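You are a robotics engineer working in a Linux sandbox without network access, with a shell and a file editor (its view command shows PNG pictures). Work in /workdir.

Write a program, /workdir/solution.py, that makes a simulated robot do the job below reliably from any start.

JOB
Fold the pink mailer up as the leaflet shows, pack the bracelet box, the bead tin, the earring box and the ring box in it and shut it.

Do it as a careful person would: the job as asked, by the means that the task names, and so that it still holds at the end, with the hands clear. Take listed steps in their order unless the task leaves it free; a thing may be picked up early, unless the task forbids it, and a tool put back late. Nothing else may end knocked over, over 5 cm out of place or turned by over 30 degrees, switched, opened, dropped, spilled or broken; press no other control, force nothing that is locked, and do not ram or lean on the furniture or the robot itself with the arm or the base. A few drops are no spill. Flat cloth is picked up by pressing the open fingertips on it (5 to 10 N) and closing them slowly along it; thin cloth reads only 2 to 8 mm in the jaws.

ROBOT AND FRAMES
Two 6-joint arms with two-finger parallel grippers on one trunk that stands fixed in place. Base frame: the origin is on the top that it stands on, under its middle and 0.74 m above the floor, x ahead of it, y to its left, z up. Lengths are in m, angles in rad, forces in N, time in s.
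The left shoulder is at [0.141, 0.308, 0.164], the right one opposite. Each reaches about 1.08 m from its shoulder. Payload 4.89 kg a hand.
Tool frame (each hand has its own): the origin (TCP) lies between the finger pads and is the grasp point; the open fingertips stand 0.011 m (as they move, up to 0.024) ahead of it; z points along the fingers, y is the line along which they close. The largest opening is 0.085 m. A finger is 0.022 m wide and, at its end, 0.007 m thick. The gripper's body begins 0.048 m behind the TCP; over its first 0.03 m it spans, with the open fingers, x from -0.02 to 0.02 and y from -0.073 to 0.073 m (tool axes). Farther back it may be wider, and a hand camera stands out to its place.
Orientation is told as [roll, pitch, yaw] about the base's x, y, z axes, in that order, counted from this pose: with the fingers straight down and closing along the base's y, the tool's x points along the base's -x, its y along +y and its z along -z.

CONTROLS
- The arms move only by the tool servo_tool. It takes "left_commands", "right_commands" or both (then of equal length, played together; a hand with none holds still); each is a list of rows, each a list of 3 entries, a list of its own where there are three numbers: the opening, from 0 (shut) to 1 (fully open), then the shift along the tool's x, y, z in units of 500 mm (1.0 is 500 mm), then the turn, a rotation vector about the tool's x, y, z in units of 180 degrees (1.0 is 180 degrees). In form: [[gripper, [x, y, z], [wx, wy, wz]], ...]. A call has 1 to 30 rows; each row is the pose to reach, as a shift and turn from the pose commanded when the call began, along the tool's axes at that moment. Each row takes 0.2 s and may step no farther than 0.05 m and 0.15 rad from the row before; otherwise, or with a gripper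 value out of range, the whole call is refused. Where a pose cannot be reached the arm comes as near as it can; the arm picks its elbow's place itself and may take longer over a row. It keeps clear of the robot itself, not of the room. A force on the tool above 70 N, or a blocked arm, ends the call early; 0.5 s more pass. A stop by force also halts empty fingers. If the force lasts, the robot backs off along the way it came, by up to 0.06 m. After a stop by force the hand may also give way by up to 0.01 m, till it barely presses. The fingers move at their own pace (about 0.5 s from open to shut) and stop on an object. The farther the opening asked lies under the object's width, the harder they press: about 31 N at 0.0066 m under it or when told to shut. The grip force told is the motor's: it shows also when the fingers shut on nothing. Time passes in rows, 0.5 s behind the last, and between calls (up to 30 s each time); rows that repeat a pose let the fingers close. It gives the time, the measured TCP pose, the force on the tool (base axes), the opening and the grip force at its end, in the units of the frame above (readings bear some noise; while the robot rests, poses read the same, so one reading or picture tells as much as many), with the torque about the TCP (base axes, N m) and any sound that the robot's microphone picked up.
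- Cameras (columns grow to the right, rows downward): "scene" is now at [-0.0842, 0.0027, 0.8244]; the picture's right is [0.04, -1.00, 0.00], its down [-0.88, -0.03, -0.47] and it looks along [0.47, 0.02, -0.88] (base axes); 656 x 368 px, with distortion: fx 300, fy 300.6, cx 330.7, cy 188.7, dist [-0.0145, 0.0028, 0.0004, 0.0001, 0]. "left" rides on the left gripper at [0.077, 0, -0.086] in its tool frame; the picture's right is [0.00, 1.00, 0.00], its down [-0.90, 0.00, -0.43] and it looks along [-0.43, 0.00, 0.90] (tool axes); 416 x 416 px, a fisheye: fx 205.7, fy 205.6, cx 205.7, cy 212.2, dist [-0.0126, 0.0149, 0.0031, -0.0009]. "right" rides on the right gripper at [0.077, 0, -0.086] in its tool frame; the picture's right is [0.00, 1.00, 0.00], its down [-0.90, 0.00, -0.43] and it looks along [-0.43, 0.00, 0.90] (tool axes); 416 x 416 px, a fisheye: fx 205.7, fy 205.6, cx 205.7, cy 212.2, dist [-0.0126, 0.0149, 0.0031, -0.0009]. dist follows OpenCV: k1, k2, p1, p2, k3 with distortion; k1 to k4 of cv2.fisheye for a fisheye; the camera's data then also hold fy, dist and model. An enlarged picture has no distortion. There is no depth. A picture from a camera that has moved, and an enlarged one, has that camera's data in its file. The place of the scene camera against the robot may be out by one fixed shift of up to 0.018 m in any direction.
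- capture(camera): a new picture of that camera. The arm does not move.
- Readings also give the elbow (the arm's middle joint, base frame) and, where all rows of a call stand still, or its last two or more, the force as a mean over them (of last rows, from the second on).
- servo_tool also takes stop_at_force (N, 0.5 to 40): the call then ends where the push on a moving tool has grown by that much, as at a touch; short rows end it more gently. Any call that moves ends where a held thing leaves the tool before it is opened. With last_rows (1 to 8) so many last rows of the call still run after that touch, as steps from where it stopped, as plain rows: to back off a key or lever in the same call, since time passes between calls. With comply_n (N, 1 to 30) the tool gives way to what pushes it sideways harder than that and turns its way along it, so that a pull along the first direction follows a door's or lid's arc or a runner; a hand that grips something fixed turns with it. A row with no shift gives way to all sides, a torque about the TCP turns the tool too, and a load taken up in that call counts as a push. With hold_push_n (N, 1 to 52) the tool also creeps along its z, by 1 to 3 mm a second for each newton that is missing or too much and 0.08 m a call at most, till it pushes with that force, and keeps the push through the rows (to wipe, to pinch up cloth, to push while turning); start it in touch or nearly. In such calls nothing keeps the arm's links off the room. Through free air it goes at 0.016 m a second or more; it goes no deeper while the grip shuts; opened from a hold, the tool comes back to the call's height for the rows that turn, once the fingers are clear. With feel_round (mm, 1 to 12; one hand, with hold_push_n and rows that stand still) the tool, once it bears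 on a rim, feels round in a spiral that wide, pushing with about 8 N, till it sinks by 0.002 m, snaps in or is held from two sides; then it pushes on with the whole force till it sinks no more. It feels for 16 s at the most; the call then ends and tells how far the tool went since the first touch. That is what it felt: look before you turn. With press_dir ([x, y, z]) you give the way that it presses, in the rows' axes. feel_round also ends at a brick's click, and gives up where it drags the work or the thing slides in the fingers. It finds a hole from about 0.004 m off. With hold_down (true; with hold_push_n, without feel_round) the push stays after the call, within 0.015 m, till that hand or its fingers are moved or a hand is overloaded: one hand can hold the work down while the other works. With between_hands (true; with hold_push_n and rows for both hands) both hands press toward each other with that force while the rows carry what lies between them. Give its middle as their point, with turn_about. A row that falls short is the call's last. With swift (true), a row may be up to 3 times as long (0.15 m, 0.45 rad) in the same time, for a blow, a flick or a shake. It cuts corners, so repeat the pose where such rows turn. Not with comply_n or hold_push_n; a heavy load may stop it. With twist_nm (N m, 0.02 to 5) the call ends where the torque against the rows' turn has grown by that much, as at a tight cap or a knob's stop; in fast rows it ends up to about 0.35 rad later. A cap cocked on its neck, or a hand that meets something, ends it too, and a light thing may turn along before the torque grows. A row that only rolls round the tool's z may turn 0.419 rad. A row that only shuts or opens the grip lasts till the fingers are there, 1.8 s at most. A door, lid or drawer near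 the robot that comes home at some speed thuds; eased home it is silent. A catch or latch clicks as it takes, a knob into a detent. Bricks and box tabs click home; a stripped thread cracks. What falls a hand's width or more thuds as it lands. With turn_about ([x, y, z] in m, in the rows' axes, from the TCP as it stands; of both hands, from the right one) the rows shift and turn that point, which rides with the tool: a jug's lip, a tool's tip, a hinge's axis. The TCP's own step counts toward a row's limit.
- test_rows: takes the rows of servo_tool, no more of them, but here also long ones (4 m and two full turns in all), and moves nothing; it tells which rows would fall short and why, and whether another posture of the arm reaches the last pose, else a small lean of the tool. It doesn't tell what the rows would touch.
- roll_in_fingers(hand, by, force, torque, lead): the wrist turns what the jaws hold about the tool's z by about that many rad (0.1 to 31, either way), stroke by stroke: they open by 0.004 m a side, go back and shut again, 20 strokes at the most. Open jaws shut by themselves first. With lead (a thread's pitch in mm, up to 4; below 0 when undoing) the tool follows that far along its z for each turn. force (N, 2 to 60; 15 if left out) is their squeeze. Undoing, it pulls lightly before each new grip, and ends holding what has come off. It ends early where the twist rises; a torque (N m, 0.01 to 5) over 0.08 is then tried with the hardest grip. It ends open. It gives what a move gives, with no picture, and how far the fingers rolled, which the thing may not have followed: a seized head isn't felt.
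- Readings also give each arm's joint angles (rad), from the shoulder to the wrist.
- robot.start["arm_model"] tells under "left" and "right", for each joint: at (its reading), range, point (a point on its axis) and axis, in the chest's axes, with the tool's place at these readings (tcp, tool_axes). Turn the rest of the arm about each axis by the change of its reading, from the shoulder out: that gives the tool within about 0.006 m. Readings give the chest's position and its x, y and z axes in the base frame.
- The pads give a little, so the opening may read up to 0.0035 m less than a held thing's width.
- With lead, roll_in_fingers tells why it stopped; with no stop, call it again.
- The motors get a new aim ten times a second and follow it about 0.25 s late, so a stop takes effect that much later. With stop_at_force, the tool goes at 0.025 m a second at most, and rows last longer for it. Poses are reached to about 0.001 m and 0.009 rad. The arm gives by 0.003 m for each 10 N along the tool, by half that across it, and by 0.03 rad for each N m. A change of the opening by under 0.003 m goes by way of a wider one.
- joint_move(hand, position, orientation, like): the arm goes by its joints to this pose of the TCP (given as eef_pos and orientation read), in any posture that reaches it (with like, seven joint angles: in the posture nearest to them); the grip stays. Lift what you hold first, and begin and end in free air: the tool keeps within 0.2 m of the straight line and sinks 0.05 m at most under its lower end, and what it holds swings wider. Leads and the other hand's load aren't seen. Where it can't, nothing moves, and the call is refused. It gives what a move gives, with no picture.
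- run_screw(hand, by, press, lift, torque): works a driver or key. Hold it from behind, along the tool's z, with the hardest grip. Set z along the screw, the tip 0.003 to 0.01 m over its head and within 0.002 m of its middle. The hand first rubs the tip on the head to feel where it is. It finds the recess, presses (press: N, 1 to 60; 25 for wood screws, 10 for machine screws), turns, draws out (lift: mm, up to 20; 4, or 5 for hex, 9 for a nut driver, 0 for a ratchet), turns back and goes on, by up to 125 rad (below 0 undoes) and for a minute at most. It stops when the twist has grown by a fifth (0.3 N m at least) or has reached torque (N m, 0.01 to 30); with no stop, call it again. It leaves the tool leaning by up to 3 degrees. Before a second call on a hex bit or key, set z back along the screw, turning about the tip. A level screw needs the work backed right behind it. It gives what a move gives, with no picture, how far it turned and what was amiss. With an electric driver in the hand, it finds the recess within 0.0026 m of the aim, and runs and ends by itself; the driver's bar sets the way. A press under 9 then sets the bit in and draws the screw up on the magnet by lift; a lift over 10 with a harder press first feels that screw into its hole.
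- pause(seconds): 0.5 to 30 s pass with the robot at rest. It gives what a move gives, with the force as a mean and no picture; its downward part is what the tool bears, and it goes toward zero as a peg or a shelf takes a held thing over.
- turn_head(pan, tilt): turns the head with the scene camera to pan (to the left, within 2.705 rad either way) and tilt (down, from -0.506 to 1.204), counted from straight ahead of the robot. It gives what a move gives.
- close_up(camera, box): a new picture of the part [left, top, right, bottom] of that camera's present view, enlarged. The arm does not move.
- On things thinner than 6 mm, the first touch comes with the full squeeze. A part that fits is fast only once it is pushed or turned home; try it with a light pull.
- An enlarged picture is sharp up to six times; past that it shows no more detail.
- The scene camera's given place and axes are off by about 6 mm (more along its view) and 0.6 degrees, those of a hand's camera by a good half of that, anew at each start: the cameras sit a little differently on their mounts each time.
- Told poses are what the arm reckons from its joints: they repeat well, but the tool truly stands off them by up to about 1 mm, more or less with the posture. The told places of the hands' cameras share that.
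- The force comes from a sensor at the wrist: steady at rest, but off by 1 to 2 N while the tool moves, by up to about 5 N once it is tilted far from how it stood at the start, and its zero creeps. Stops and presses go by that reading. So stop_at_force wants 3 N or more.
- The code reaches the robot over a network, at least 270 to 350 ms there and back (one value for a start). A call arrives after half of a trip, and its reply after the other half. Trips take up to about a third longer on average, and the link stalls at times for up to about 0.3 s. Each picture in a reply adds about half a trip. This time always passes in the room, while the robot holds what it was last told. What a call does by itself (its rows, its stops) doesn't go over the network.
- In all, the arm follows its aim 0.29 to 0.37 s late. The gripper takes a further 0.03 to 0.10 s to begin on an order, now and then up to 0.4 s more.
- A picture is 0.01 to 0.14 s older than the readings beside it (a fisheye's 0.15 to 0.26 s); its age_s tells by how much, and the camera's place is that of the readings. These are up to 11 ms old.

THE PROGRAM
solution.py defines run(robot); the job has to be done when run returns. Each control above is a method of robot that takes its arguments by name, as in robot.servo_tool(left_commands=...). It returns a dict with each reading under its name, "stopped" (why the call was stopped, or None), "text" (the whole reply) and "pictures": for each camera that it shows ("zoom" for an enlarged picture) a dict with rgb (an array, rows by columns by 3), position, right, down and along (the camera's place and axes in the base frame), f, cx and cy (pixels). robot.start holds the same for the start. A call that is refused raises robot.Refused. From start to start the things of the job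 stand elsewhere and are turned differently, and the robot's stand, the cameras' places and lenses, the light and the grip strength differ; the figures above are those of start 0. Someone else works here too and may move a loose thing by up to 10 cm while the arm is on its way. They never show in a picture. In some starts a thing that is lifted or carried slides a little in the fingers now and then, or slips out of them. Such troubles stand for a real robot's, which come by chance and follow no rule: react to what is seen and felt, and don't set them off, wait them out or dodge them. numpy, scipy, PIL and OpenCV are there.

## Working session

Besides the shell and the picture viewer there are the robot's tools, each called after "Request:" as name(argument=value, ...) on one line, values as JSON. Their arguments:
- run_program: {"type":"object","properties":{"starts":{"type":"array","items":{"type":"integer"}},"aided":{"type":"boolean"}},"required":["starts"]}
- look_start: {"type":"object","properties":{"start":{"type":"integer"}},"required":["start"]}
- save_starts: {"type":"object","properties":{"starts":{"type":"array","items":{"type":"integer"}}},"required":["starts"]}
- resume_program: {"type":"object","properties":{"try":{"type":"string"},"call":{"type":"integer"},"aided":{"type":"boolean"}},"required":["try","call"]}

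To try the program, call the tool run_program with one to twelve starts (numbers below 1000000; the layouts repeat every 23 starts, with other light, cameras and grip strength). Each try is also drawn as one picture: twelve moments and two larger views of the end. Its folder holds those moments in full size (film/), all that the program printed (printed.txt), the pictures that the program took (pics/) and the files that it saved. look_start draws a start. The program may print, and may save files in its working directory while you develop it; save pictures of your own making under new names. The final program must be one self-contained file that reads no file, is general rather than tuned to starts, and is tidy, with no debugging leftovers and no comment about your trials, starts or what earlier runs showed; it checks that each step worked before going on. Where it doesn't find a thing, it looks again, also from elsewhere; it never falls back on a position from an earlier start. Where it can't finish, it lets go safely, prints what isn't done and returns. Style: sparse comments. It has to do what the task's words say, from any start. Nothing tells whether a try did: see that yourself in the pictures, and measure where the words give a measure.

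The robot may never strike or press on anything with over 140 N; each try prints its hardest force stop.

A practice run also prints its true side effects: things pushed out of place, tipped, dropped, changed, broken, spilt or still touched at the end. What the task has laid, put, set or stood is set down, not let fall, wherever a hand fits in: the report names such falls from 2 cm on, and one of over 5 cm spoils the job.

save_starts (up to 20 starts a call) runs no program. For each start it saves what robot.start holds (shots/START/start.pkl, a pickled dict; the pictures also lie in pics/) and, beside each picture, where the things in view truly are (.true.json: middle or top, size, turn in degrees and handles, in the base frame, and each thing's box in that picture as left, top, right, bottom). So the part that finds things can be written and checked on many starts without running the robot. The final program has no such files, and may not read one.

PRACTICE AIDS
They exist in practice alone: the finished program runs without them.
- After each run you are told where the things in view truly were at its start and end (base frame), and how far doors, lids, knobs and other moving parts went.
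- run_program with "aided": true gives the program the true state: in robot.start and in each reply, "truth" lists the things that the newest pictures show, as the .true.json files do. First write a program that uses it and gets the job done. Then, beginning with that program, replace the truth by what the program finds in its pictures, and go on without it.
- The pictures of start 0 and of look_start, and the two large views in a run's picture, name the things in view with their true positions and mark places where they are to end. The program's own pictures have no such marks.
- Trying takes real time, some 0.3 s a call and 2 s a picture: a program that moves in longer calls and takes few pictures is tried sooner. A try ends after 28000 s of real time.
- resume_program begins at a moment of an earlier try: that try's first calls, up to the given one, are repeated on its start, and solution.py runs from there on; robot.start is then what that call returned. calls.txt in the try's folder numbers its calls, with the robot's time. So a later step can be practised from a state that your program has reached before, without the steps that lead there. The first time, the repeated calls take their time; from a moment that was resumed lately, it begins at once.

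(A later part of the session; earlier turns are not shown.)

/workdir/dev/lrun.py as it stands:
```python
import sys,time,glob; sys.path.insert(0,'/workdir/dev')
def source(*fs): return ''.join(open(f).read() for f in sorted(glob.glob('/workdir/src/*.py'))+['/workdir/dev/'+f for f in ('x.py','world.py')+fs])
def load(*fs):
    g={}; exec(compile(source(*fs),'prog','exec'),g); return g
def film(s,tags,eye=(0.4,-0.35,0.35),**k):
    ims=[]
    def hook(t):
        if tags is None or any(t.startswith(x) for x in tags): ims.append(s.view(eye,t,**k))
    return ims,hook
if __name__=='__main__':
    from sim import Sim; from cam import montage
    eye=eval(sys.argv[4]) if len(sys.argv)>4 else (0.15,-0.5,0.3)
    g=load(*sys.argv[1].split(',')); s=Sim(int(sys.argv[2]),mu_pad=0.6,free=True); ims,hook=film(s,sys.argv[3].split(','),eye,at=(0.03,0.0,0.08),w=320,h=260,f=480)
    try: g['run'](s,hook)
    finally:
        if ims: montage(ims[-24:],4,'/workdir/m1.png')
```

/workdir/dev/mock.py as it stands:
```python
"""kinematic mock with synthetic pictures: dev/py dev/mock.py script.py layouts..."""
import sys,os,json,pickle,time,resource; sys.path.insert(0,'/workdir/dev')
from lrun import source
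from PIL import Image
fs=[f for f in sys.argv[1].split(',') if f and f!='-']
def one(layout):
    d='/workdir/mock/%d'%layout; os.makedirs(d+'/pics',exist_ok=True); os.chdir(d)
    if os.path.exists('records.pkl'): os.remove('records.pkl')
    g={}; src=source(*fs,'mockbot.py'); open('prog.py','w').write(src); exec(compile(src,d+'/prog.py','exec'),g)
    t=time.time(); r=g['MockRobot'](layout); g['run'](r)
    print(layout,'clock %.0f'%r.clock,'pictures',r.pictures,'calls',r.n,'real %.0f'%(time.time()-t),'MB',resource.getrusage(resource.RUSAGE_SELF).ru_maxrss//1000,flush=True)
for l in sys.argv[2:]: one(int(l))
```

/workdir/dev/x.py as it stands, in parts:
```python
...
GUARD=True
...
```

View /workdir/m1.png

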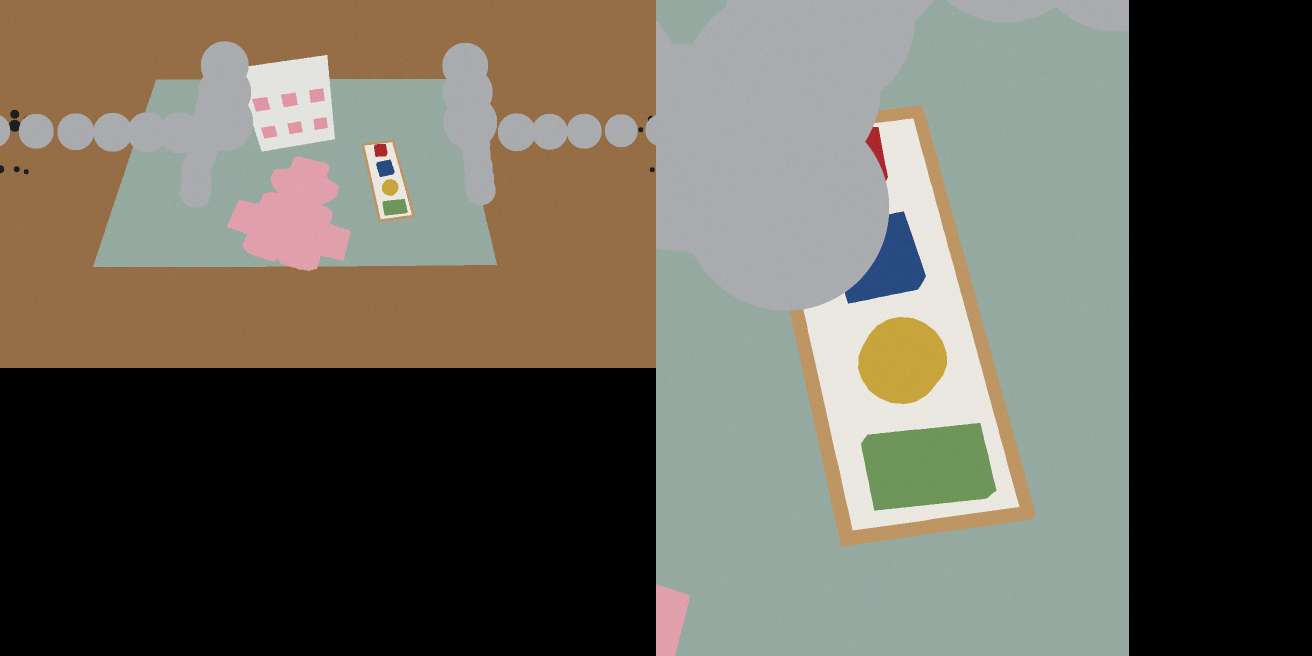

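Request:
run_program(starts=[0,1,2,3,4,5,12,15,16,19,20,21], aided=true)

```text
start 0: the program ran to its end; ended at 89 s after 35 calls; force stops 0; side effects: none; picture: runs/038_start0/film.png
truly, at the start (base frame, m): pink mailer middle [0.221, -0.152, 0.001], turned 120.0 degrees; bracelet box middle [0.246, 0.276, 0.016], turned -80.0 degrees; pink mailer inside top [0.217, -0.154, 0.002], turned 120.0 degrees; bead tin middle [0.17, 0.26, 0.017], turned -83.0 degrees; earring box middle [0.092, 0.244, 0.017], turned -74.0 degrees; ring box middle [0.014, 0.227, 0.017], turned -82.0 degrees; pink mailer left front ear middle [0.349, -0.203, 0.001], turned to -0.0 degrees (shut 90.0, open 0.0); pink mailer front wall middle [0.295, -0.109, 0.001], turned to 0.0 degrees (shut 90.0, open 0.0)
truly, at the end (base frame, m): pink mailer middle [0.221, -0.152, 0.001], turned 120.0 degrees; bracelet box middle [0.246, 0.276, 0.016], turned -80.0 degrees; pink mailer inside top [0.217, -0.154, 0.002], turned 120.0 degrees; bead tin middle [0.17, 0.26, 0.017], turned -83.0 degrees; earring box middle [0.092, 0.244, 0.017], turned -74.0 degrees; ring box middle [0.014, 0.227, 0.017], turned -82.0 degrees; pink mailer left inner wall middle [0.313, -0.31, 0.001], turned to 0.0 degrees (shut 90.0, open 0.0); pink mailer left wall top middle [0.296, -0.282, 0.001], turned to 0.0 degrees (shut 90.0, open 0.0); pink mailer left outer wall middle [0.28, -0.253, 0.001], turned to -0.0 degrees (shut 90.0, open 0.0); pink mailer left front ear middle [0.349, -0.203, 0.001], turned to -0.0 degrees (shut 90.0, open 0.0); pink mailer left back ear middle [0.201, -0.289, 0.001], turned to 0.0 degrees (shut 90.0, open 0.0)
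truly, parts that move: pink mailer left front ear turns from 90 (shut) to 0 (open) degrees: -0 at the start, -0 to -0 on the way, -0 at the end; pink mailer front wall turns from 90 (shut) to 0 (open) degrees: 0 at the start, 0 to 0 on the way, 0 at the end; pink mailer right front ear turns from 90 (shut) to 0 (open) degrees: -0 at the start, -0 to -0 on the way, -0 at the end; pink mailer right outer wall turns from 90 (shut) to 0 (open) degrees: -0 at the start, -0 to -0 on the way, -0 at the end; pink mailer right wall top turns from 90 (shut) to 0 (open) degrees: 0 at the start, 0 to 0 on the way, 0 at the end; pink mailer left outer wall turns from 90 (shut) to 0 (open) degrees: -0 at the start, -0 to -0 on the way, -0 at the end; pink mailer right inner wall turns from 90 (shut) to 0 (open) degrees: 0 at the start, 0 to 0 on the way, 0 at the end; pink mailer left wall top turns from 90 (shut) to 0 (open) degrees: 0 at the start, 0 to 0 on the way, 0 at the end

start 1: the program ran to its end; ended at 92 s after 35 calls; force stops 0; side effects: none; picture: runs/038_start1/film.png
truly, at the start (base frame, m): pink mailer middle [0.056, 0.175, 0.001], turned -106.0 degrees; bracelet box middle [0.13, -0.206, 0.016], turned 96.0 degrees; pink mailer inside top [0.06, 0.174, 0.002], turned -106.0 degrees; bead tin middle [0.206, -0.196, 0.017], turned 93.0 degrees; earring box middle [0.285, -0.185, 0.017], turned 102.0 degrees; ring box middle [0.364, -0.174, 0.017], turned 94.0 degrees; purple beaded t-shirt middle [0.584, -0.201, 0.034], its own corners (two of the hem, then the upper outer ends) [[0.505, -0.209, 0.001], [0.576, -0.197, 0.001], [0.633, -0.298, 0.001], [0.53, -0.125, 0.001]], the middle of its top edge [0.671, -0.225, 0.008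], 20% lying open; mailer leaflet middle [0.494, 0.173, 0.133], turned -79.0 degrees; pink mailer tuck flap middle [0.301, 0.104, 0.001], turned to -0.0 degrees (shut 90.0, open 0.0); order tray middle [0.25, -0.19, 0.006], turned 98.0 degrees
truly, at the end (base frame, m): pink mailer middle [0.056, 0.175, 0.001], turned -106.0 degrees; bracelet box middle [0.13, -0.206, 0.016], turned 96.0 degrees; pink mailer inside top [0.06, 0.174, 0.002], turned -106.0 degrees; bead tin middle [0.206, -0.196, 0.017], turned 93.0 degrees; earring box middle [0.285, -0.185, 0.017], turned 102.0 degrees; ring box middle [0.364, -0.174, 0.017], turned 94.0 degrees; teal beaded t-shirt middle [0.576, 0.501, 0.034], its own corners (two of the hem, then the upper outer ends) [[0.655, 0.509, 0.001], [0.584, 0.497, 0.001], [0.527, 0.599, 0.001], [0.63, 0.426, 0.001]], the middle of its top edge [0.489, 0.525, 0.008], 20% lying open; mailer leaflet middle [0.494, 0.173, 0.133], turned -79.0 degrees; purple beaded t-shirt middle [0.584, -0.201, 0.034], its own corners (two of the hem, then the upper outer ends) [[0.505, -0.209, 0.001], [0.576, -0.197, 0.001], [0.633, -0.298, 0.001], [0.53, -0.125, 0.001]], the middle of its top edge [0.671, -0.225, 0.008], 20% lying open; pink mailer left lid wing middle [0.251, 0.223, 0.001], turned to 0.0 degrees (shut 90.0, open 0.0)
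truly, parts that move: pink mailer tuck flap turns from 90 (shut) to 0 (open) degrees: -0 at the start, -0 to -0 on the way, -0 at the end; pink mailer back wall turns from 90 (shut) to 0 (open) degrees: -0 at the start, -0 to -0 on the way, -0 at the end; pink mailer lid turns from 90 (shut) to 0 (open) degrees: -0 at the start, -0 to -0 on the way, -0 at the end; pink mailer left back ear turns from 90 (shut) to 0 (open) degrees: 0 at the start, 0 to 0 on the way, 0 at the end; pink mailer left lid wing turns from 90 (shut) to 0 (open) degrees: 0 at the start, 0 to 0 on the way, 0 at the end; pink mailer right lid wing turns from 90 (shut) to 0 (open) degrees: 0 at the start, 0 to 0 on the way, 0 at the end; pink mailer right back ear turns from 90 (shut) to 0 (open) degrees: 0 at the start, 0 to 0 on the way, 0 at the end; pink mailer left outer wall turns from 90 (shut) to 0 (open) degrees: -0 at the start, -0 to -0 on the way, -0 at the end

start 2: the program ran to its end; ended at 106 s after 38 calls; force stops 0; side effects: none; picture: runs/038_start2/film.png
truly, at the start (base frame, m): pink mailer middle [0.246, -0.152, 0.001], turned 81.0 degrees; bracelet box middle [0.286, 0.389, 0.016], turned -20.0 degrees; pink mailer inside top [0.242, -0.151, 0.002], turned 81.0 degrees; bead tin middle [0.262, 0.316, 0.017], turned -23.0 degrees; earring box middle [0.237, 0.24, 0.017], turned -14.0 degrees; ring box middle [0.212, 0.164, 0.017], turned -22.0 degrees; pink mailer right front ear middle [0.347, -0.058, 0.001], turned to -0.0 degrees (shut 90.0, open 0.0); pink mailer right inner wall middle [0.274, 0.029, 0.001], turned to 0.0 degrees (shut 90.0, open 0.0); pink mailer right wall top middle [0.269, -0.003, 0.001], turned to 0.0 degrees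 (shut 90.0, open 0.0); pink mailer right outer wall middle [0.264, -0.036, 0.001], turned to -0.0 degrees (shut 90.0, open 0.0); pink mailer front wall middle [0.331, -0.165, 0.001], turned to 0.0 degrees (shut 90.0, open 0.0); order tray middle [0.248, 0.273, 0.006], turned -18.0 degrees; pink mailer right back ear middle [0.178, -0.032, 0.001], turned to 0.0 degrees (shut 90.0, open 0.0); pink mailer left front ear middle [0.313, -0.272, 0.001], turned to -0.0 degrees (shut 90.0, open 0.0); pink mailer back wall middle [0.16, -0.138, 0.001], turned to -0.0 degrees (shut 90.0, open 0.0)
truly, at the end (base frame, m): pink mailer middle [0.246, -0.152, 0.001], turned 81.0 degrees; bracelet box middle [0.286, 0.389, 0.016], turned -20.0 degrees; pink mailer inside top [0.242, -0.151, 0.002], turned 81.0 degrees; bead tin middle [0.262, 0.316, 0.017], turned -23.0 degrees; earring box middle [0.237, 0.24, 0.017], turned -14.0 degrees; ring box middle [0.212, 0.164, 0.017], turned -22.0 degrees; pink mailer left front ear middle [0.313, -0.272, 0.001], turned to -0.0 degrees (shut 90.0, open 0.0); pink mailer left inner wall middle [0.217, -0.333, 0.001], turned to 0.0 degrees (shut 90.0, open 0.0); order tray middle [0.248, 0.273, 0.006], turned -18.0 degrees; pink mailer left wall top middle [0.222, -0.3, 0.001], turned to 0.0 degrees (shut 90.0, open 0.0); pink mailer left outer wall middle [0.227, -0.267, 0.001], turned to -0.0 degrees (shut 90.0, open 0.0)
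truly, parts that move: pink mailer right front ear turns from 90 (shut) to 0 (open) degrees: -0 at the start, -0 to -0 on the way, -0 at the end; pink mailer right inner wall turns from 90 (shut) to 0 (open) degrees: 0 at the start, 0 to 0 on the way, 0 at the end; pink mailer right wall top turns from 90 (shut) to 0 (open) degrees: 0 at the start, 0 to 0 on the way, 0 at the end; pink mailer right outer wall turns from 90 (shut) to 0 (open) degrees: -0 at the start, -0 to -0 on the way, -0 at the end; pink mailer front wall turns from 90 (shut) to 0 (open) degrees: 0 at the start, 0 to 0 on the way, 0 at the end; pink mailer right back ear turns from 90 (shut) to 0 (open) degrees: 0 at the start, 0 to 0 on the way, 0 at the end; pink mailer left front ear turns from 90 (shut) to 0 (open) degrees: -0 at the start, -0 to -0 on the way, -0 at the end; pink mailer back wall turns from 90 (shut) to 0 (open) degrees: -0 at the start, -0 to -0 on the way, -0 at the end

start 3: the program ran to its end; ended at 105 s after 36 calls; force stops 0; side effects: none; picture: runs/038_start3/film.png
truly, at the start (base frame, m): pink mailer middle [0.041, 0.151, 0.001], turned -83.0 degrees; bracelet box middle [0.276, -0.382, 0.016], turned -165.0 degrees; pink mailer inside top [0.045, 0.152, 0.002], turned -83.0 degrees; bead tin middle [0.254, -0.309, 0.017], turned -168.0 degrees; earring box middle [0.23, -0.232, 0.017], turned -159.0 degrees; ring box middle [0.207, -0.156, 0.017], turned -167.0 degrees; purple beaded t-shirt middle [0.584, -0.201, 0.034], its own corners (two of the hem, then the upper outer ends) [[0.505, -0.209, 0.001], [0.576, -0.197, 0.001], [0.633, -0.298, 0.001], [0.53, -0.125, 0.001]], the middle of its top edge [0.671, -0.225, 0.008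], 20% lying open; mailer leaflet middle [0.496, 0.154, 0.133], turned -90.0 degrees; order tray middle [0.241, -0.266, 0.006], turned -163.0 degrees; pink mailer right lid wing middle [0.225, 0.071, 0.001], turned to 0.0 degrees (shut 90.0, open 0.0); pink mailer tuck flap middle [0.294, 0.181, 0.001], turned to -0.0 degrees (shut 90.0, open 0.0); pink mailer right back ear middle [0.138, 0.054, 0.001], turned to 0.0 degrees (shut 90.0, open 0.0); pink mailer lid middle [0.212, 0.171, 0.001], turned to -0.0 degrees (shut 90.0, open 0.0)
truly, at the end (base frame, m): pink mailer middle [0.041, 0.151, 0.001], turned -83.0 degrees; bracelet box middle [0.276, -0.382, 0.016], turned -165.0 degrees; pink mailer inside top [0.045, 0.152, 0.002], turned -83.0 degrees; bead tin middle [0.254, -0.309, 0.017], turned -168.0 degrees; earring box middle [0.23, -0.232, 0.017], turned -159.0 degrees; ring box middle [0.207, -0.156, 0.017], turned -167.0 degrees; teal beaded t-shirt middle [0.576, 0.501, 0.034], its own corners (two of the hem, then the upper outer ends) [[0.655, 0.509, 0.001], [0.584, 0.497, 0.001], [0.527, 0.599, 0.001], [0.63, 0.426, 0.001]], the middle of its top edge [0.489, 0.525, 0.008], 20% lying open; mailer leaflet middle [0.496, 0.154, 0.133], turned -90.0 degrees; order tray middle [0.241, -0.266, 0.006], turned -163.0 degrees; purple beaded t-shirt middle [0.584, -0.201, 0.034], its own corners (two of the hem, then the upper outer ends) [[0.505, -0.209, 0.001], [0.576, -0.197, 0.001], [0.633, -0.298, 0.001], [0.53, -0.125, 0.001]], the middle of its top edge [0.671, -0.225, 0.008], 20% lying open; pink mailer left lid wing middle [0.202, 0.271, 0.001], turned to 0.0 degrees (shut 90.0, open 0.0)
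truly, parts that move: pink mailer right lid wing turns from 90 (shut) to 0 (open) degrees: 0 at the start, 0 to 0 on the way, 0 at the end; pink mailer tuck flap turns from 90 (shut) to 0 (open) degrees: -0 at the start, -0 to -0 on the way, -0 at the end; pink mailer right back ear turns from 90 (shut) to 0 (open) degrees: 0 at the start, 0 to 0 on the way, 0 at the end; pink mailer lid turns from 90 (shut) to 0 (open) degrees: -0 at the start, -0 to -0 on the way, -0 at the end; pink mailer back wall turns from 90 (shut) to 0 (open) degrees: -0 at the start, -0 to -0 on the way, -0 at the end; pink mailer left lid wing turns from 90 (shut) to 0 (open) degrees: 0 at the start, 0 to 0 on the way, 0 at the end; pink mailer left back ear turns from 90 (shut) to 0 (open) degrees: 0 at the start, 0 to 0 on the way, 0 at the end; pink mailer right outer wall turns from 90 (shut) to 0 (open) degrees: -0 at the start, -0 to -0 on the way, -0 at the end

start 4: the program ran to its end; ended at 89 s after 33 calls; force stops 0; side effects: none; picture: runs/038_start4/film.png
truly, at the start (base frame, m): pink mailer middle [0.216, -0.151, 0.001], turned 66.0 degrees; bracelet box middle [0.246, 0.231, 0.016], turned -100.0 degrees; pink mailer inside top [0.212, -0.149, 0.002], turned 66.0 degrees; bead tin middle [0.17, 0.242, 0.017], turned -103.0 degrees; earring box middle [0.09, 0.253, 0.017], turned -94.0 degrees; ring box middle [0.011, 0.264, 0.017], turned -102.0 degrees; pink mailer right front ear middle [0.338, -0.087, 0.001], turned to -0.0 degrees (shut 90.0, open 0.0); pink mailer right inner wall middle [0.29, 0.016, 0.001], turned to 0.0 degrees (shut 90.0, open 0.0); pink mailer right wall top middle [0.277, -0.014, 0.001], turned to 0.0 degrees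 (shut 90.0, open 0.0); pink mailer right outer wall middle [0.263, -0.044, 0.001], turned to -0.0 degrees (shut 90.0, open 0.0); pink mailer front wall middle [0.295, -0.186, 0.001], turned to 0.0 degrees (shut 90.0, open 0.0)
truly, at the end (base frame, m): pink mailer middle [0.216, -0.151, 0.001], turned 66.0 degrees; bracelet box middle [0.246, 0.231, 0.016], turned -100.0 degrees; pink mailer inside top [0.212, -0.149, 0.002], turned 66.0 degrees; bead tin middle [0.17, 0.242, 0.017], turned -103.0 degrees; earring box middle [0.09, 0.253, 0.017], turned -94.0 degrees; ring box middle [0.011, 0.264, 0.017], turned -102.0 degrees; pink mailer left front ear middle [0.25, -0.284, 0.001], turned to -0.0 degrees (shut 90.0, open 0.0)
truly, parts that move: pink mailer right front ear turns from 90 (shut) to 0 (open) degrees: -0 at the start, -0 to -0 on the way, -0 at the end; pink mailer right inner wall turns from 90 (shut) to 0 (open) degrees: 0 at the start, 0 to 0 on the way, 0 at the end; pink mailer right wall top turns from 90 (shut) to 0 (open) degrees: 0 at the start, 0 to 0 on the way, 0 at the end; pink mailer right outer wall turns from 90 (shut) to 0 (open) degrees: -0 at the start, -0 to -0 on the way, -0 at the end; pink mailer front wall turns from 90 (shut) to 0 (open) degrees: 0 at the start, 0 to 0 on the way, 0 at the end; pink mailer right back ear turns from 90 (shut) to 0 (open) degrees: 0 at the start, 0 to 0 on the way, 0 at the end; pink mailer back wall turns from 90 (shut) to 0 (open) degrees: -0 at the start, -0 to -0 on the way, -0 at the end; pink mailer right lid wing turns from 90 (shut) to 0 (open) degrees: 0 at the start, 0 to 0 on the way, 0 at the end

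start 5: the program ran to its end; ended at 92 s after 35 calls; force stops 0; side effects: none; picture: runs/038_start5/film.png
truly, at the start (base frame, m): pink mailer middle [0.096, 0.15, 0.001], turned -95.0 degrees; bracelet box middle [0.308, -0.281, 0.016], turned -89.0 degrees; pink mailer inside top [0.1, 0.15, 0.002], turned -95.0 degrees; bead tin middle [0.232, -0.285, 0.017], turned -92.0 degrees; earring box middle [0.152, -0.288, 0.017], turned -83.0 degrees; ring box middle [0.072, -0.292, 0.017], turned -91.0 degrees; mailer leaflet middle [0.49, 0.128, 0.133], turned -101.0 degrees; purple beaded t-shirt middle [0.584, -0.201, 0.034], its own corners (two of the hem, then the upper outer ends) [[0.505, -0.209, 0.001], [0.576, -0.197, 0.001], [0.633, -0.298, 0.001], [0.53, -0.125, 0.001]], the middle of its top edge [0.671, -0.225, 0.008], 20% lying open; pink mailer tuck flap middle [0.351, 0.129, 0.001], turned to -0.0 degrees (shut 90.0, open 0.0); pink mailer right lid wing middle [0.261, 0.035, 0.001], turned to 0.0 degrees (shut 90.0, open 0.0); pink mailer lid middle [0.269, 0.136, 0.001], turned to -0.0 degrees (shut 90.0, open 0.0); pink mailer right back ear middle [0.172, 0.035, 0.001], turned to 0.0 degrees (shut 90.0, open 0.0); pink mailer left lid wing middle [0.278, 0.236, 0.001], turned to 0.0 degrees (shut 90.0, open 0.0); pink mailer back wall middle [0.183, 0.143, 0.001], turned to -0.0 degrees (shut 90.0, open 0.0)
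truly, at the end (base frame, m): pink mailer middle [0.096, 0.15, 0.001], turned -95.0 degrees; bracelet box middle [0.308, -0.281, 0.016], turned -89.0 degrees; pink mailer inside top [0.1, 0.15, 0.002], turned -95.0 degrees; bead tin middle [0.232, -0.285, 0.017], turned -92.0 degrees; earring box middle [0.152, -0.288, 0.017], turned -83.0 degrees; ring box middle [0.072, -0.292, 0.017], turned -91.0 degrees; teal beaded t-shirt middle [0.576, 0.501, 0.034], its own corners (two of the hem, then the upper outer ends) [[0.655, 0.509, 0.001], [0.584, 0.497, 0.001], [0.527, 0.599, 0.001], [0.63, 0.426, 0.001]], the middle of its top edge [0.489, 0.525, 0.008], 20% lying open; mailer leaflet middle [0.49, 0.128, 0.133], turned -101.0 degrees; pink mailer left lid wing middle [0.278, 0.236, 0.001], turned to 0.0 degrees (shut 90.0, open 0.0); order tray middle [0.187, -0.287, 0.006], turned -87.0 degrees; purple beaded t-shirt middle [0.584, -0.201, 0.034], its own corners (two of the hem, then the upper outer ends) [[0.505, -0.209, 0.001], [0.576, -0.197, 0.001], [0.633, -0.298, 0.001], [0.53, -0.125, 0.001]], the middle of its top edge [0.671, -0.225, 0.008], 20% lying open
truly, parts that move: pink mailer tuck flap turns from 90 (shut) to 0 (open) degrees: -0 at the start, -0 to -0 on the way, -0 at the end; pink mailer right lid wing turns from 90 (shut) to 0 (open) degrees: 0 at the start, 0 to 0 on the way, 0 at the end; pink mailer lid turns from 90 (shut) to 0 (open) degrees: -0 at the start, -0 to -0 on the way, -0 at the end; pink mailer right back ear turns from 90 (shut) to 0 (open) degrees: 0 at the start, 0 to 0 on the way, 0 at the end; pink mailer left lid wing turns from 90 (shut) to 0 (open) degrees: 0 at the start, 0 to 0 on the way, 0 at the end; pink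 mailer back wall turns from 90 (shut) to 0 (open) degrees: -0 at the start, -0 to -0 on the way, -0 at the end; pink mailer left back ear turns from 90 (shut) to 0 (open) degrees: 0 at the start, 0 to 0 on the way, 0 at the end; pink mailer left outer wall turns from 90 (shut) to 0 (open) degrees: -0 at the start, -0 to -0 on the way, -0 at the end

start 12: the program ran to its end; ended at 93 s after 35 calls; force stops 0; side effects: none; picture: runs/038_start12/film.png
truly, at the start (base frame, m): pink mailer middle [0.247, -0.132, 0.001], turned 93.0 degrees; bracelet box middle [0.273, 0.222, 0.016], turned -104.0 degrees; pink mailer inside top [0.243, -0.133, 0.002], turned 93.0 degrees; bead tin middle [0.198, 0.238, 0.017], turned -107.0 degrees; earring box middle [0.12, 0.255, 0.017], turned -98.0 degrees; ring box middle [0.042, 0.273, 0.017], turned -106.0 degrees; pink mailer right front ear middle [0.327, -0.02, 0.001], turned to -0.0 degrees (shut 90.0, open 0.0); pink mailer front wall middle [0.334, -0.128, 0.001], turned to 0.0 degrees (shut 90.0, open 0.0); pink mailer right outer wall middle [0.242, -0.016, 0.001], turned to -0.0 degrees (shut 90.0, open 0.0); pink mailer right wall top middle [0.24, 0.018, 0.001], turned to 0.0 degrees (shut 90.0, open 0.0); pink mailer left front ear middle [0.338, -0.236, 0.001], turned to -0.0 degrees (shut 90.0, open 0.0); pink mailer right inner wall middle [0.239, 0.051, 0.001], turned to 0.0 degrees (shut 90.0, open 0.0); pink mailer left outer wall middle [0.253, -0.249, 0.001], turned to -0.0 degrees (shut 90.0, open 0.0); pink mailer right back ear middle [0.157, -0.028, 0.001], turned to 0.0 degrees (shut 90.0, open 0.0); pink mailer back wall middle [0.16, -0.137, 0.001], turned to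 -0.0 degrees (shut 90.0, open 0.0); pink mailer left wall top middle [0.255, -0.283, 0.001], turned to 0.0 degrees (shut 90.0, open 0.0)
truly, at the end (base frame, m): pink mailer middle [0.247, -0.132, 0.001], turned 93.0 degrees; bracelet box middle [0.273, 0.222, 0.016], turned -104.0 degrees; pink mailer inside top [0.243, -0.133, 0.002], turned 93.0 degrees; bead tin middle [0.198, 0.238, 0.017], turned -107.0 degrees; earring box middle [0.12, 0.255, 0.017], turned -98.0 degrees; ring box middle [0.042, 0.273, 0.017], turned -106.0 degrees; pink mailer left inner wall middle [0.256, -0.315, 0.001], turned to 0.0 degrees (shut 90.0, open 0.0); pink mailer left front ear middle [0.338, -0.236, 0.001], turned to -0.0 degrees (shut 90.0, open 0.0); pink mailer left wall top middle [0.255, -0.283, 0.001], turned to 0.0 degrees (shut 90.0, open 0.0); pink mailer left outer wall middle [0.253, -0.249, 0.001], turned to -0.0 degrees (shut 90.0, open 0.0)
truly, parts that move: pink mailer right front ear turns from 90 (shut) to 0 (open) degrees: -0 at the start, -0 to -0 on the way, -0 at the end; pink mailer front wall turns from 90 (shut) to 0 (open) degrees: 0 at the start, 0 to 0 on the way, 0 at the end; pink mailer right outer wall turns from 90 (shut) to 0 (open) degrees: -0 at the start, -0 to -0 on the way, -0 at the end; pink mailer right wall top turns from 90 (shut) to 0 (open) degrees: 0 at the start, 0 to 0 on the way, 0 at the end; pink mailer left front ear turns from 90 (shut) to 0 (open) degrees: -0 at the start, -0 to -0 on the way, -0 at the end; pink mailer right inner wall turns from 90 (shut) to 0 (open) degrees: 0 at the start, 0 to 0 on the way, 0 at the end; pink mailer left outer wall turns from 90 (shut) to 0 (open) degrees: -0 at the start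, -0 to -0 on the way, -0 at the end; pink mailer right back ear turns from 90 (shut) to 0 (open) degrees: 0 at the start, 0 to 0 on the way, 0 at the end

start 15: the program ran to its end; ended at 101 s after 38 calls; force stops 0; side effects: none; picture: runs/038_start15/film.png
truly, at the start (base frame, m): pink mailer middle [0.074, 0.153, 0.001], turned -85.0 degrees; bracelet box middle [0.356, -0.277, 0.016], turned -112.0 degrees; pink mailer inside top [0.078, 0.153, 0.002], turned -85.0 degrees; bead tin middle [0.284, -0.25, 0.017], turned -115.0 degrees; earring box middle [0.209, -0.222, 0.017], turned -106.0 degrees; ring box middle [0.134, -0.195, 0.017], turned -114.0 degrees; mailer leaflet middle [0.476, 0.17, 0.133], turned -92.0 degrees; purple beaded t-shirt middle [0.584, -0.201, 0.034], its own corners (two of the hem, then the upper outer ends) [[0.505, -0.209, 0.001], [0.576, -0.197, 0.001], [0.633, -0.298, 0.001], [0.53, -0.125, 0.001]], the middle of its top edge [0.671, -0.225, 0.008], 20% lying open; pink mailer tuck flap middle [0.329, 0.174, 0.001], turned to -0.0 degrees (shut 90.0, open 0.0); pink mailer right lid wing middle [0.256, 0.067, 0.001], turned to 0.0 degrees (shut 90.0, open 0.0); order tray middle [0.242, -0.235, 0.006], turned -110.0 degrees
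truly, at the end (base frame, m): pink mailer middle [0.074, 0.153, 0.001], turned -85.0 degrees; bracelet box middle [0.356, -0.277, 0.016], turned -112.0 degrees; pink mailer inside top [0.078, 0.153, 0.002], turned -85.0 degrees; bead tin middle [0.284, -0.25, 0.017], turned -115.0 degrees; earring box middle [0.209, -0.222, 0.017], turned -106.0 degrees; ring box middle [0.134, -0.195, 0.017], turned -114.0 degrees; mailer leaflet middle [0.476, 0.17, 0.133], turned -92.0 degrees; teal beaded t-shirt middle [0.576, 0.501, 0.034], its own corners (two of the hem, then the upper outer ends) [[0.655, 0.509, 0.001], [0.584, 0.497, 0.001], [0.527, 0.599, 0.001], [0.63, 0.426, 0.001]], the middle of its top edge [0.489, 0.525, 0.008], 20% lying open; pink mailer left lid wing middle [0.239, 0.268, 0.001], turned to 0.0 degrees (shut 90.0, open 0.0); order tray middle [0.242, -0.235, 0.006], turned -110.0 degrees; purple beaded t-shirt middle [0.584, -0.201, 0.034], its own corners (two of the hem, then the upper outer ends) [[0.505, -0.209, 0.001], [0.576, -0.197, 0.001], [0.633, -0.298, 0.001], [0.53, -0.125, 0.001]], the middle of its top edge [0.671, -0.225, 0.008], 20% lying open
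truly, parts that move: pink mailer tuck flap turns from 90 (shut) to 0 (open) degrees: -0 at the start, -0 to -0 on the way, -0 at the end; pink mailer right lid wing turns from 90 (shut) to 0 (open) degrees: 0 at the start, 0 to 0 on the way, 0 at the end; pink mailer back wall turns from 90 (shut) to 0 (open) degrees: -0 at the start, -0 to -0 on the way, -0 at the end; pink mailer lid turns from 90 (shut) to 0 (open) degrees: -0 at the start, -0 to -0 on the way, -0 at the end; pink mailer right back ear turns from 90 (shut) to 0 (open) degrees: 0 at the start, 0 to 0 on the way, 0 at the end; pink mailer left back ear turns from 90 (shut) to 0 (open) degrees: 0 at the start, 0 to 0 on the way, 0 at the end; pink mailer left lid wing turns from 90 (shut) to 0 (open) degrees: 0 at the start, 0 to 0 on the way, 0 at the end; pink mailer right outer wall turns from 90 (shut) to 0 (open) degrees: -0 at the start, -0 to -0 on the way, -0 at the end

start 16: the program ran to its end; ended at 151 s after 54 calls; force stops 0; side effects: none; picture: runs/038_start16/film.png
truly, at the start (base frame, m): pink mailer middle [0.237, -0.131, 0.001], turned 103.0 degrees; bracelet box middle [0.283, 0.395, 0.016], turned -11.0 degrees; pink mailer inside top [0.233, -0.132, 0.002], turned 103.0 degrees; bead tin middle [0.272, 0.319, 0.017], turned -14.0 degrees; earring box middle [0.259, 0.24, 0.017], turned -5.0 degrees; ring box middle [0.247, 0.161, 0.017], turned -13.0 degrees; pink mailer front wall middle [0.321, -0.111, 0.001], turned to 0.0 degrees (shut 90.0, open 0.0); order tray middle [0.265, 0.274, 0.006], turned -9.0 degrees; pink mailer right front ear middle [0.296, -0.006, 0.001], turned to -0.0 degrees (shut 90.0, open 0.0); pink mailer left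 front ear middle [0.344, -0.217, 0.001], turned to -0.0 degrees (shut 90.0, open 0.0)
truly, at the end (base frame, m): pink mailer middle [0.237, -0.131, 0.001], turned 103.0 degrees; bracelet box middle [0.283, 0.395, 0.016], turned -11.0 degrees; pink mailer inside top [0.233, -0.132, 0.002], turned 103.0 degrees; bead tin middle [0.272, 0.319, 0.017], turned -14.0 degrees; earring box middle [0.259, 0.24, 0.017], turned -5.0 degrees; ring box middle [0.247, 0.161, 0.017], turned -13.0 degrees; pink mailer left inner wall middle [0.277, -0.309, 0.001], turned to 0.0 degrees (shut 90.0, open 0.0); pink mailer left wall top middle [0.27, -0.277, 0.001], turned to 0.0 degrees (shut 90.0, open 0.0); order tray middle [0.265, 0.274, 0.006], turned -9.0 degrees; pink mailer left front ear middle [0.344, -0.217, 0.001], turned to -0.0 degrees (shut 90.0, open 0.0); pink mailer left outer wall middle [0.263, -0.245, 0.001], turned to -0.0 degrees (shut 90.0, open 0.0)
truly, parts that move: pink mailer front wall turns from 90 (shut) to 0 (open) degrees: 0 at the start, 0 to 0 on the way, 0 at the end; pink mailer right front ear turns from 90 (shut) to 0 (open) degrees: -0 at the start, -0 to -0 on the way, -0 at the end; pink mailer left front ear turns from 90 (shut) to 0 (open) degrees: -0 at the start, -0 to -0 on the way, -0 at the end; pink mailer right outer wall turns from 90 (shut) to 0 (open) degrees: -0 at the start, -0 to -0 on the way, -0 at the end; pink mailer right wall top turns from 90 (shut) to 0 (open) degrees: 0 at the start, 0 to 0 on the way, 0 at the end; pink mailer right inner wall turns from 90 (shut) to 0 (open) degrees: 0 at the start, 0 to 0 on the way, 0 at the end; pink mailer right back ear turns from 90 (shut) to 0 (open) degrees: 0 at the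 start, 0 to 0 on the way, 0 at the end; pink mailer back wall turns from 90 (shut) to 0 (open) degrees: -0 at the start, -0 to -0 on the way, -0 at the end
Looking again: the views of the blank disagree

start 19: the program ran to its end; ended at 90 s after 34 calls; force stops 0; side effects: none; picture: runs/038_start19/film.png
truly, at the start (base frame, m): pink mailer middle [0.217, -0.123, 0.001], turned 87.0 degrees; bracelet box middle [0.213, 0.387, 0.016], turned -1.0 degrees; pink mailer inside top [0.213, -0.123, 0.002], turned 87.0 degrees; bead tin middle [0.214, 0.31, 0.017], turned -4.0 degrees; earring box middle [0.215, 0.23, 0.017], turned 5.0 degrees; ring box middle [0.215, 0.15, 0.017], turned -3.0 degrees; pink mailer right front ear middle [0.308, -0.02, 0.001], turned to -0.0 degrees (shut 90.0, open 0.0); pink mailer front wall middle [0.303, -0.128, 0.001], turned to 0.0 degrees (shut 90.0, open 0.0); pink mailer right outer wall middle [0.224, -0.007, 0.001], turned to -0.0 degrees (shut 90.0, open 0.0); pink mailer right wall top middle [0.226, 0.027, 0.001], turned to 0.0 degrees (shut 90.0, open 0.0); pink mailer right inner wall middle [0.228, 0.059, 0.001], turned to 0.0 degrees (shut 90.0, open 0.0); pink mailer left front ear middle [0.296, -0.236, 0.001], turned to -0.0 degrees (shut 90.0, open 0.0); pink mailer right back ear middle [0.138, -0.01, 0.001], turned to 0.0 degrees (shut 90.0, open 0.0)
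truly, at the end (base frame, m): pink mailer middle [0.217, -0.123, 0.001], turned 87.0 degrees; bracelet box middle [0.213, 0.387, 0.016], turned -1.0 degrees; pink mailer inside top [0.213, -0.123, 0.002], turned 87.0 degrees; bead tin middle [0.214, 0.31, 0.017], turned -4.0 degrees; earring box middle [0.215, 0.23, 0.017], turned 5.0 degrees; ring box middle [0.215, 0.15, 0.017], turned -3.0 degrees; pink mailer left front ear middle [0.296, -0.236, 0.001], turned to -0.0 degrees (shut 90.0, open 0.0); pink mailer left inner wall middle [0.206, -0.306, 0.001], turned to 0.0 degrees (shut 90.0, open 0.0); pink mailer left wall top middle [0.208, -0.273, 0.001], turned to 0.0 degrees (shut 90.0, open 0.0); order tray middle [0.214, 0.265, 0.006], turned 1.0 degrees
truly, parts that move: pink mailer right front ear turns from 90 (shut) to 0 (open) degrees: -0 at the start, -0 to -0 on the way, -0 at the end; pink mailer front wall turns from 90 (shut) to 0 (open) degrees: 0 at the start, 0 to 0 on the way, 0 at the end; pink mailer right outer wall turns from 90 (shut) to 0 (open) degrees: -0 at the start, -0 to -0 on the way, -0 at the end; pink mailer right wall top turns from 90 (shut) to 0 (open) degrees: 0 at the start, 0 to 0 on the way, 0 at the end; pink mailer right inner wall turns from 90 (shut) to 0 (open) degrees: 0 at the start, 0 to 0 on the way, 0 at the end; pink mailer left front ear turns from 90 (shut) to 0 (open) degrees: -0 at the start, -0 to -0 on the way, -0 at the end; pink mailer right back ear turns from 90 (shut) to 0 (open) degrees: 0 at the start, 0 to 0 on the way, 0 at the end; pink mailer back wall turns from 90 (shut) to 0 (open) degrees: -0 at the start, -0 to -0 on the way, -0 at the end

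start 20: the program ran to its end; ended at 196 s after 78 calls; force stops 0; side effects: none; picture: runs/038_start20/film.png
truly, at the start (base frame, m): pink mailer middle [0.085, 0.157, 0.001], turned -73.0 degrees; bracelet box middle [0.235, -0.159, 0.016], turned -3.0 degrees; pink mailer inside top [0.089, 0.158, 0.002], turned -73.0 degrees; bead tin middle [0.234, -0.236, 0.017], turned -6.0 degrees; earring box middle [0.233, -0.316, 0.017], turned 3.0 degrees; ring box middle [0.232, -0.396, 0.017], turned -5.0 degrees; mailer leaflet middle [0.48, 0.179, 0.133], turned -94.0 degrees; purple beaded t-shirt middle [0.584, -0.201, 0.034], its own corners (two of the hem, then the upper outer ends) [[0.505, -0.209, 0.001], [0.576, -0.197, 0.001], [0.633, -0.299, 0.001], [0.529, -0.125, 0.001]], the middle of its top edge [0.671, -0.225, 0.008], 20% lying open; pink mailer right lid wing middle [0.281, 0.113, 0.001], turned to 0.0 degrees (shut 90.0, open 0.0); pink mailer tuck flap middle [0.329, 0.234, 0.001], turned to -0.0 degrees (shut 90.0, open 0.0); pink mailer right back ear middle [0.199, 0.079, 0.001], turned to 0.0 degrees (shut 90.0, open 0.0); pink mailer lid middle [0.25, 0.209, 0.001], turned to -0.0 degrees (shut 90.0, open 0.0); pink mailer right inner wall middle [0.14, -0.018, 0.001], turned to 0.0 degrees (shut 90.0, open 0.0); pink mailer right wall top middle [0.13, 0.014, 0.001], turned to 0.0 degrees (shut 90.0, open 0.0); order tray middle [0.233, -0.281, 0.006], turned -1.0 degrees; pink mailer right outer wall middle [0.12, 0.045, 0.001], turned to -0.0 degrees (shut 90.0, open 0.0)
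truly, at the end (base frame, m): pink mailer middle [0.085, 0.157, 0.001], turned -73.0 degrees; bracelet box middle [0.235, -0.159, 0.016], turned -3.0 degrees; pink mailer inside top [0.089, 0.158, 0.002], turned -73.0 degrees; bead tin middle [0.234, -0.236, 0.017], turned -6.0 degrees; earring box middle [0.233, -0.316, 0.017], turned 3.0 degrees; ring box middle [0.232, -0.396, 0.017], turned -5.0 degrees; mailer leaflet middle [0.48, 0.179, 0.133], turned -94.0 degrees; teal beaded t-shirt middle [0.576, 0.501, 0.034], its own corners (two of the hem, then the upper outer ends) [[0.655, 0.509, 0.001], [0.584, 0.497, 0.001], [0.527, 0.599, 0.001], [0.631, 0.425, 0.001]], the middle of its top edge [0.489, 0.525, 0.008], 20% lying open; pink mailer tuck flap middle [0.329, 0.234, 0.001], turned to -0.0 degrees (shut 90.0, open 0.0); pink mailer left lid wing middle [0.221, 0.305, 0.001], turned to 0.0 degrees (shut 90.0, open 0.0); order tray middle [0.233, -0.281, 0.006], turned -1.0 degrees; purple beaded t-shirt middle [0.584, -0.201, 0.034], its own corners (two of the hem, then the upper outer ends) [[0.505, -0.209, 0.001], [0.576, -0.197, 0.001], [0.633, -0.299, 0.001], [0.529, -0.125, 0.001]], the middle of its top edge [0.671, -0.225, 0.008], 20% lying open; pink mailer lid middle [0.25, 0.209, 0.001], turned to -0.0 degrees (shut 90.0, open 0.0)
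truly, parts that move: pink mailer right lid wing turns from 90 (shut) to 0 (open) degrees: 0 at the start, 0 to 0 on the way, 0 at the end; pink mailer tuck flap turns from 90 (shut) to 0 (open) degrees: -0 at the start, -0 to -0 on the way, -0 at the end; pink mailer right back ear turns from 90 (shut) to 0 (open) degrees: 0 at the start, 0 to 0 on the way, 0 at the end; pink mailer lid turns from 90 (shut) to 0 (open) degrees: -0 at the start, -0 to -0 on the way, -0 at the end; pink mailer right inner wall turns from 90 (shut) to 0 (open) degrees: 0 at the start, 0 to 0 on the way, 0 at the end; pink mailer right wall top turns from 90 (shut) to 0 (open) degrees: 0 at the start, 0 to 0 on the way, 0 at the end; pink mailer right outer wall turns from 90 (shut) to 0 (open) degrees: -0 at the start, -0 to -0 on the way, -0 at the end; pink mailer back wall turns from 90 (shut) to 0 (open) degrees: -0 at the start, -0 to -0 on the way, -0 at the end
Looking again: the views of the blank disagree
Looking again: the views of the blank disagree
Looking again: the views of the blank disagree
Looking again: the views of the blank disagree
FAILED the views of the blank disagree

start 21: the program ran to its end; ended at 100 s after 38 calls; force stops 0; side effects: none; picture: runs/038_start21/film.png
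truly, at the start (base frame, m): pink mailer middle [0.073, 0.159, 0.001], turned -81.0 degrees; bracelet box middle [0.15, -0.289, 0.016], turned 83.0 degrees; pink mailer inside top [0.077, 0.159, 0.002], turned -81.0 degrees; bead tin middle [0.226, -0.297, 0.017], turned 80.0 degrees; earring box middle [0.306, -0.304, 0.017], turned 89.0 degrees; ring box middle [0.386, -0.312, 0.017], turned 81.0 degrees; mailer leaflet middle [0.456, 0.127, 0.133], turned -99.0 degrees; pink mailer right lid wing middle [0.26, 0.086, 0.001], turned to 0.0 degrees (shut 90.0, open 0.0); pink mailer right back ear middle [0.174, 0.065, 0.001], turned to 0.0 degrees (shut 90.0, open 0.0); pink mailer tuck flap middle [0.325, 0.199, 0.001], turned to -0.0 degrees (shut 90.0, open 0.0); purple beaded t-shirt middle [0.584, -0.201, 0.034], its own corners (two of the hem, then the upper outer ends) [[0.505, -0.209, 0.001], [0.576, -0.197, 0.001], [0.633, -0.298, 0.001], [0.53, -0.125, 0.001]], the middle of its top edge [0.671, -0.225, 0.008], 20% lying open; pink mailer lid middle [0.243, 0.186, 0.001], turned to -0.0 degrees (shut 90.0, open 0.0); pink mailer right inner wall middle [0.101, -0.022, 0.001], turned to 0.0 degrees (shut 90.0, open 0.0); pink mailer right wall top middle [0.096, 0.01, 0.001], turned to 0.0 degrees (shut 90.0, open 0.0); order tray middle [0.271, -0.301, 0.006], turned 85.0 degrees; pink mailer back wall middle [0.159, 0.172, 0.001], turned to -0.0 degrees (shut 90.0, open 0.0)
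truly, at the end (base frame, m): pink mailer middle [0.073, 0.159, 0.001], turned -81.0 degrees; bracelet box middle [0.15, -0.289, 0.016], turned 83.0 degrees; pink mailer inside top [0.077, 0.159, 0.002], turned -81.0 degrees; bead tin middle [0.226, -0.297, 0.017], turned 80.0 degrees; earring box middle [0.306, -0.304, 0.017], turned 89.0 degrees; ring box middle [0.386, -0.312, 0.017], turned 81.0 degrees; teal beaded t-shirt middle [0.576, 0.501, 0.034], its own corners (two of the hem, then the upper outer ends) [[0.655, 0.509, 0.001], [0.584, 0.497, 0.001], [0.527, 0.599, 0.001], [0.63, 0.426, 0.001]], the middle of its top edge [0.489, 0.525, 0.008], 20% lying open; order tray middle [0.271, -0.301, 0.006], turned 85.0 degrees; mailer leaflet middle [0.456, 0.127, 0.133], turned -99.0 degrees; pink mailer left lid wing middle [0.229, 0.285, 0.001], turned to 0.0 degrees (shut 90.0, open 0.0); pink mailer tuck flap middle [0.325, 0.199, 0.001], turned to -0.0 degrees (shut 90.0, open 0.0); purple beaded t-shirt middle [0.584, -0.201, 0.034], its own corners (two of the hem, then the upper outer ends) [[0.505, -0.209, 0.001], [0.576, -0.197, 0.001], [0.633, -0.298, 0.001], [0.53, -0.125, 0.001]], the middle of its top edge [0.671, -0.225, 0.008], 20% lying open
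truly, parts that move: pink mailer right lid wing turns from 90 (shut) to 0 (open) degrees: 0 at the start, 0 to 0 on the way, 0 at the end; pink mailer right back ear turns from 90 (shut) to 0 (open) degrees: 0 at the start, 0 to 0 on the way, 0 at the end; pink mailer tuck flap turns from 90 (shut) to 0 (open) degrees: -0 at the start, -0 to -0 on the way, -0 at the end; pink mailer lid turns from 90 (shut) to 0 (open) degrees: -0 at the start, -0 to -0 on the way, -0 at the end; pink mailer right inner wall turns from 90 (shut) to 0 (open) degrees: 0 at the start, 0 to 0 on the way, 0 at the end; pink mailer right wall top turns from 90 (shut) to 0 (open) degrees: 0 at the start, 0 to 0 on the way, 0 at the end; pink mailer back wall turns from 90 (shut) to 0 (open) degrees: -0 at the start, -0 to -0 on the way, -0 at the end; pink mailer left back ear turns from 90 (shut) to 0 (open) degrees: 0 at the start, 0 to 0 on the way, 0 at the end
```

```bash
cd /workdir
head -1 runs/038_start0/log.txt; for s in 0 1 2 3 4 5 12 15 16 19 20 21; do echo "== $s"; grep -E 'map|CALIB|END' runs/038_start$s/log.txt | sed 's/views.*//' | cut -c1-130 | tail -6; done
```

```text
HOST vm 2 /workdir/runs/038_start0 MemTotal:        4080368 kB
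== 0
  map tray [123.8 260.5 281.8]
  map leaflet [-199.8 -159.5   76.3]
  map tray [128.7 250.8 281.7]
  map leaflet [-193.7 -164.6   76.2]
CALIBRATE 17 t40/121/5 place [ 221.1 -151.6  120.1] error [-0.3  0.2 -0.1] 
END 31 t75/202/8
== 1
  map tray [ 245.6 -190.5  278.4] error [-4.4 -0.5  0.4]
  map leaflet [491.  175.6 281.7] error [-3.   2.6  0.7]
  map tray [ 249.1 -187.1   98.1] error [-0.9  2.9  0.1]
  map leaflet [495.5 176.7 281.4] error [1.5 3.7 0.4]
CALIBRATE 18 t43/124/4 place [ 53.9 175.6 254. ] error [0.  2.1 0. ] 
END 33 t83/206/8
== 2
  map tray [245.  270.2 341.4] error [-3.  -2.8 -0.6]
  map leaflet [-194.2 -149.7   94.5]
  map tray [249.3 272.3 341.7] error [ 1.3 -0.7 -0.3]
  map leaflet [-185.8 -143.6   94.3]
CALIBRATE 17 t42/112/4 place [ 245.5 -152.2   81. ] error [ 0.3 -0.4  0. ] 
END 35 t95/240/7
== 3
  map tray [ 252.  -271.6  197.5] error [11.  -5.6  0.5]
  map leaflet [508.9 149.2 270.8] error [12.9 -4.8  0.8]
  map tray [ 240.4 -264.8  196.9] error [-0.6  1.2 -0.1]
  map leaflet [498.6 152.9 270.4] error [ 2.6 -1.1  0.4]
CALIBRATE 18 t43/113/4 place [ 40.2 149.9 276.5] error [-1.   0.9  0.5] 
END 33 t92/228/7
== 4
  map tray [110.7 246.7 261.4]
  map leaflet [-209.  -133.9   82.1]
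  map tray [126.2 246.  262. ]
  map leaflet [-189.3 -121.1   82.3]
CALIBRATE 17 t40/108/4 place [ 215.3 -152.2   66. ] error [ 1.4 -0.2  0. ] 
END 31 t79/220/8
== 5
  map tray [ 190.7 -314.3  272.7]
  map leaflet [500.2 108.3 260. ] error [ 10.2 -19.7   1. ]
  map tray [ 188.9 -285.3  273.2]
  map leaflet [495.  130.  259.9] error [5.  2.  0.9]
CALIBRATE 17 t40/110/4 place [ 96.2 149.1 265.3] error [-0.8 -0.3 -0.3] 
END 32 t81/218/8
== 12
  map tray [157.7 266.7  78. ]
  map leaflet [-177.2 -114.5   91.6]
  map tray [156.1 249.1 257.3]
  map leaflet [-173.9 -121.4   91.2]
CALIBRATE 17 t39/117/4 place [ 247.1 -131.1   92.5] error [-0.9  0.1  0.5] 
END 33 t83/205/7
== 15
  map tray [ 225.3 -232.8   69.7] error [-16.7   2.2  -0.3]
  map leaflet [465.5 171.7 268.8] error [-10.5   1.7   0.8]
  map tray [ 238.4 -231.5   69.4] error [-3.6  3.5 -0.6]
  map leaflet [477.5 171.9 268.8] error [1.5 1.9 0.8]
CALIBRATE 18 t42/112/4 place [ 73.7 153.4 274.6] error [0.5 0.2 0.4] 
END 34 t87/204/7
== 16
  map tray [-237.1 -235.2  179.8] error [-502.1 -509.2    8.8]
  map leaflet [-182.4 -181.4   89.9]
  map tray [-220.3 -235.3  180.2] error [-485.3 -509.3    9.2]
  map leaflet [-167.5 -179.9   90.7]
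CALIBRATE 33 t80/226/7 place [ 236.3 -130.5  103.1] error [-0.6 -0.6 -0.1] 
END 51 t140/320/10
== 19
  map tray [237.4 188.8  -0. ]
  map leaflet [-163.3 -193.6   92.4]
  map tray [216.8 198.3   0.4]
  map leaflet [-175.1 -175.8   93. ]
CALIBRATE 17 t39/108/4 place [ 216.7 -124.1   86.6] error [ 1.1 -0.2  0.4] 
END 32 t85/222/7
== 20
  map leaflet [481.5 160.7 266.4] error [  1.5 -18.3   0.4]
CALIBRATE 61 t151/387/12 place [ 82.2 139.8 287.3] error [-15.5   7.8  -0.3] 
  map tray [ 231.5 -300.4  179.1] error [ -1.5 -19.4   0.1]
  map leaflet [481.6 160.8 266.4] error [  1.6 -18.2   0.4]
CALIBRATE 76 t189/456/16 place [ 82.1 140.1 287.3] error [-15.3   7.8  -0.3] 
END 76 t189/456/16
== 21
  map tray [498.   23.7 264.3] error [227.  324.7  -0.7]
  map leaflet [447.1 112.3 261.6] error [ -8.9 -14.7   0.6]
  map tray [509.7  40.8 264.6] error [238.7 341.8  -0.4]
  map leaflet [458.6 129.  261.9] error [2.6 2.  0.9]
CALIBRATE 16 t37/99/4 place [ 72.2 158.6 279. ] error [-0.3  0.9 -0. ] 
END 34 t87/215/7
```

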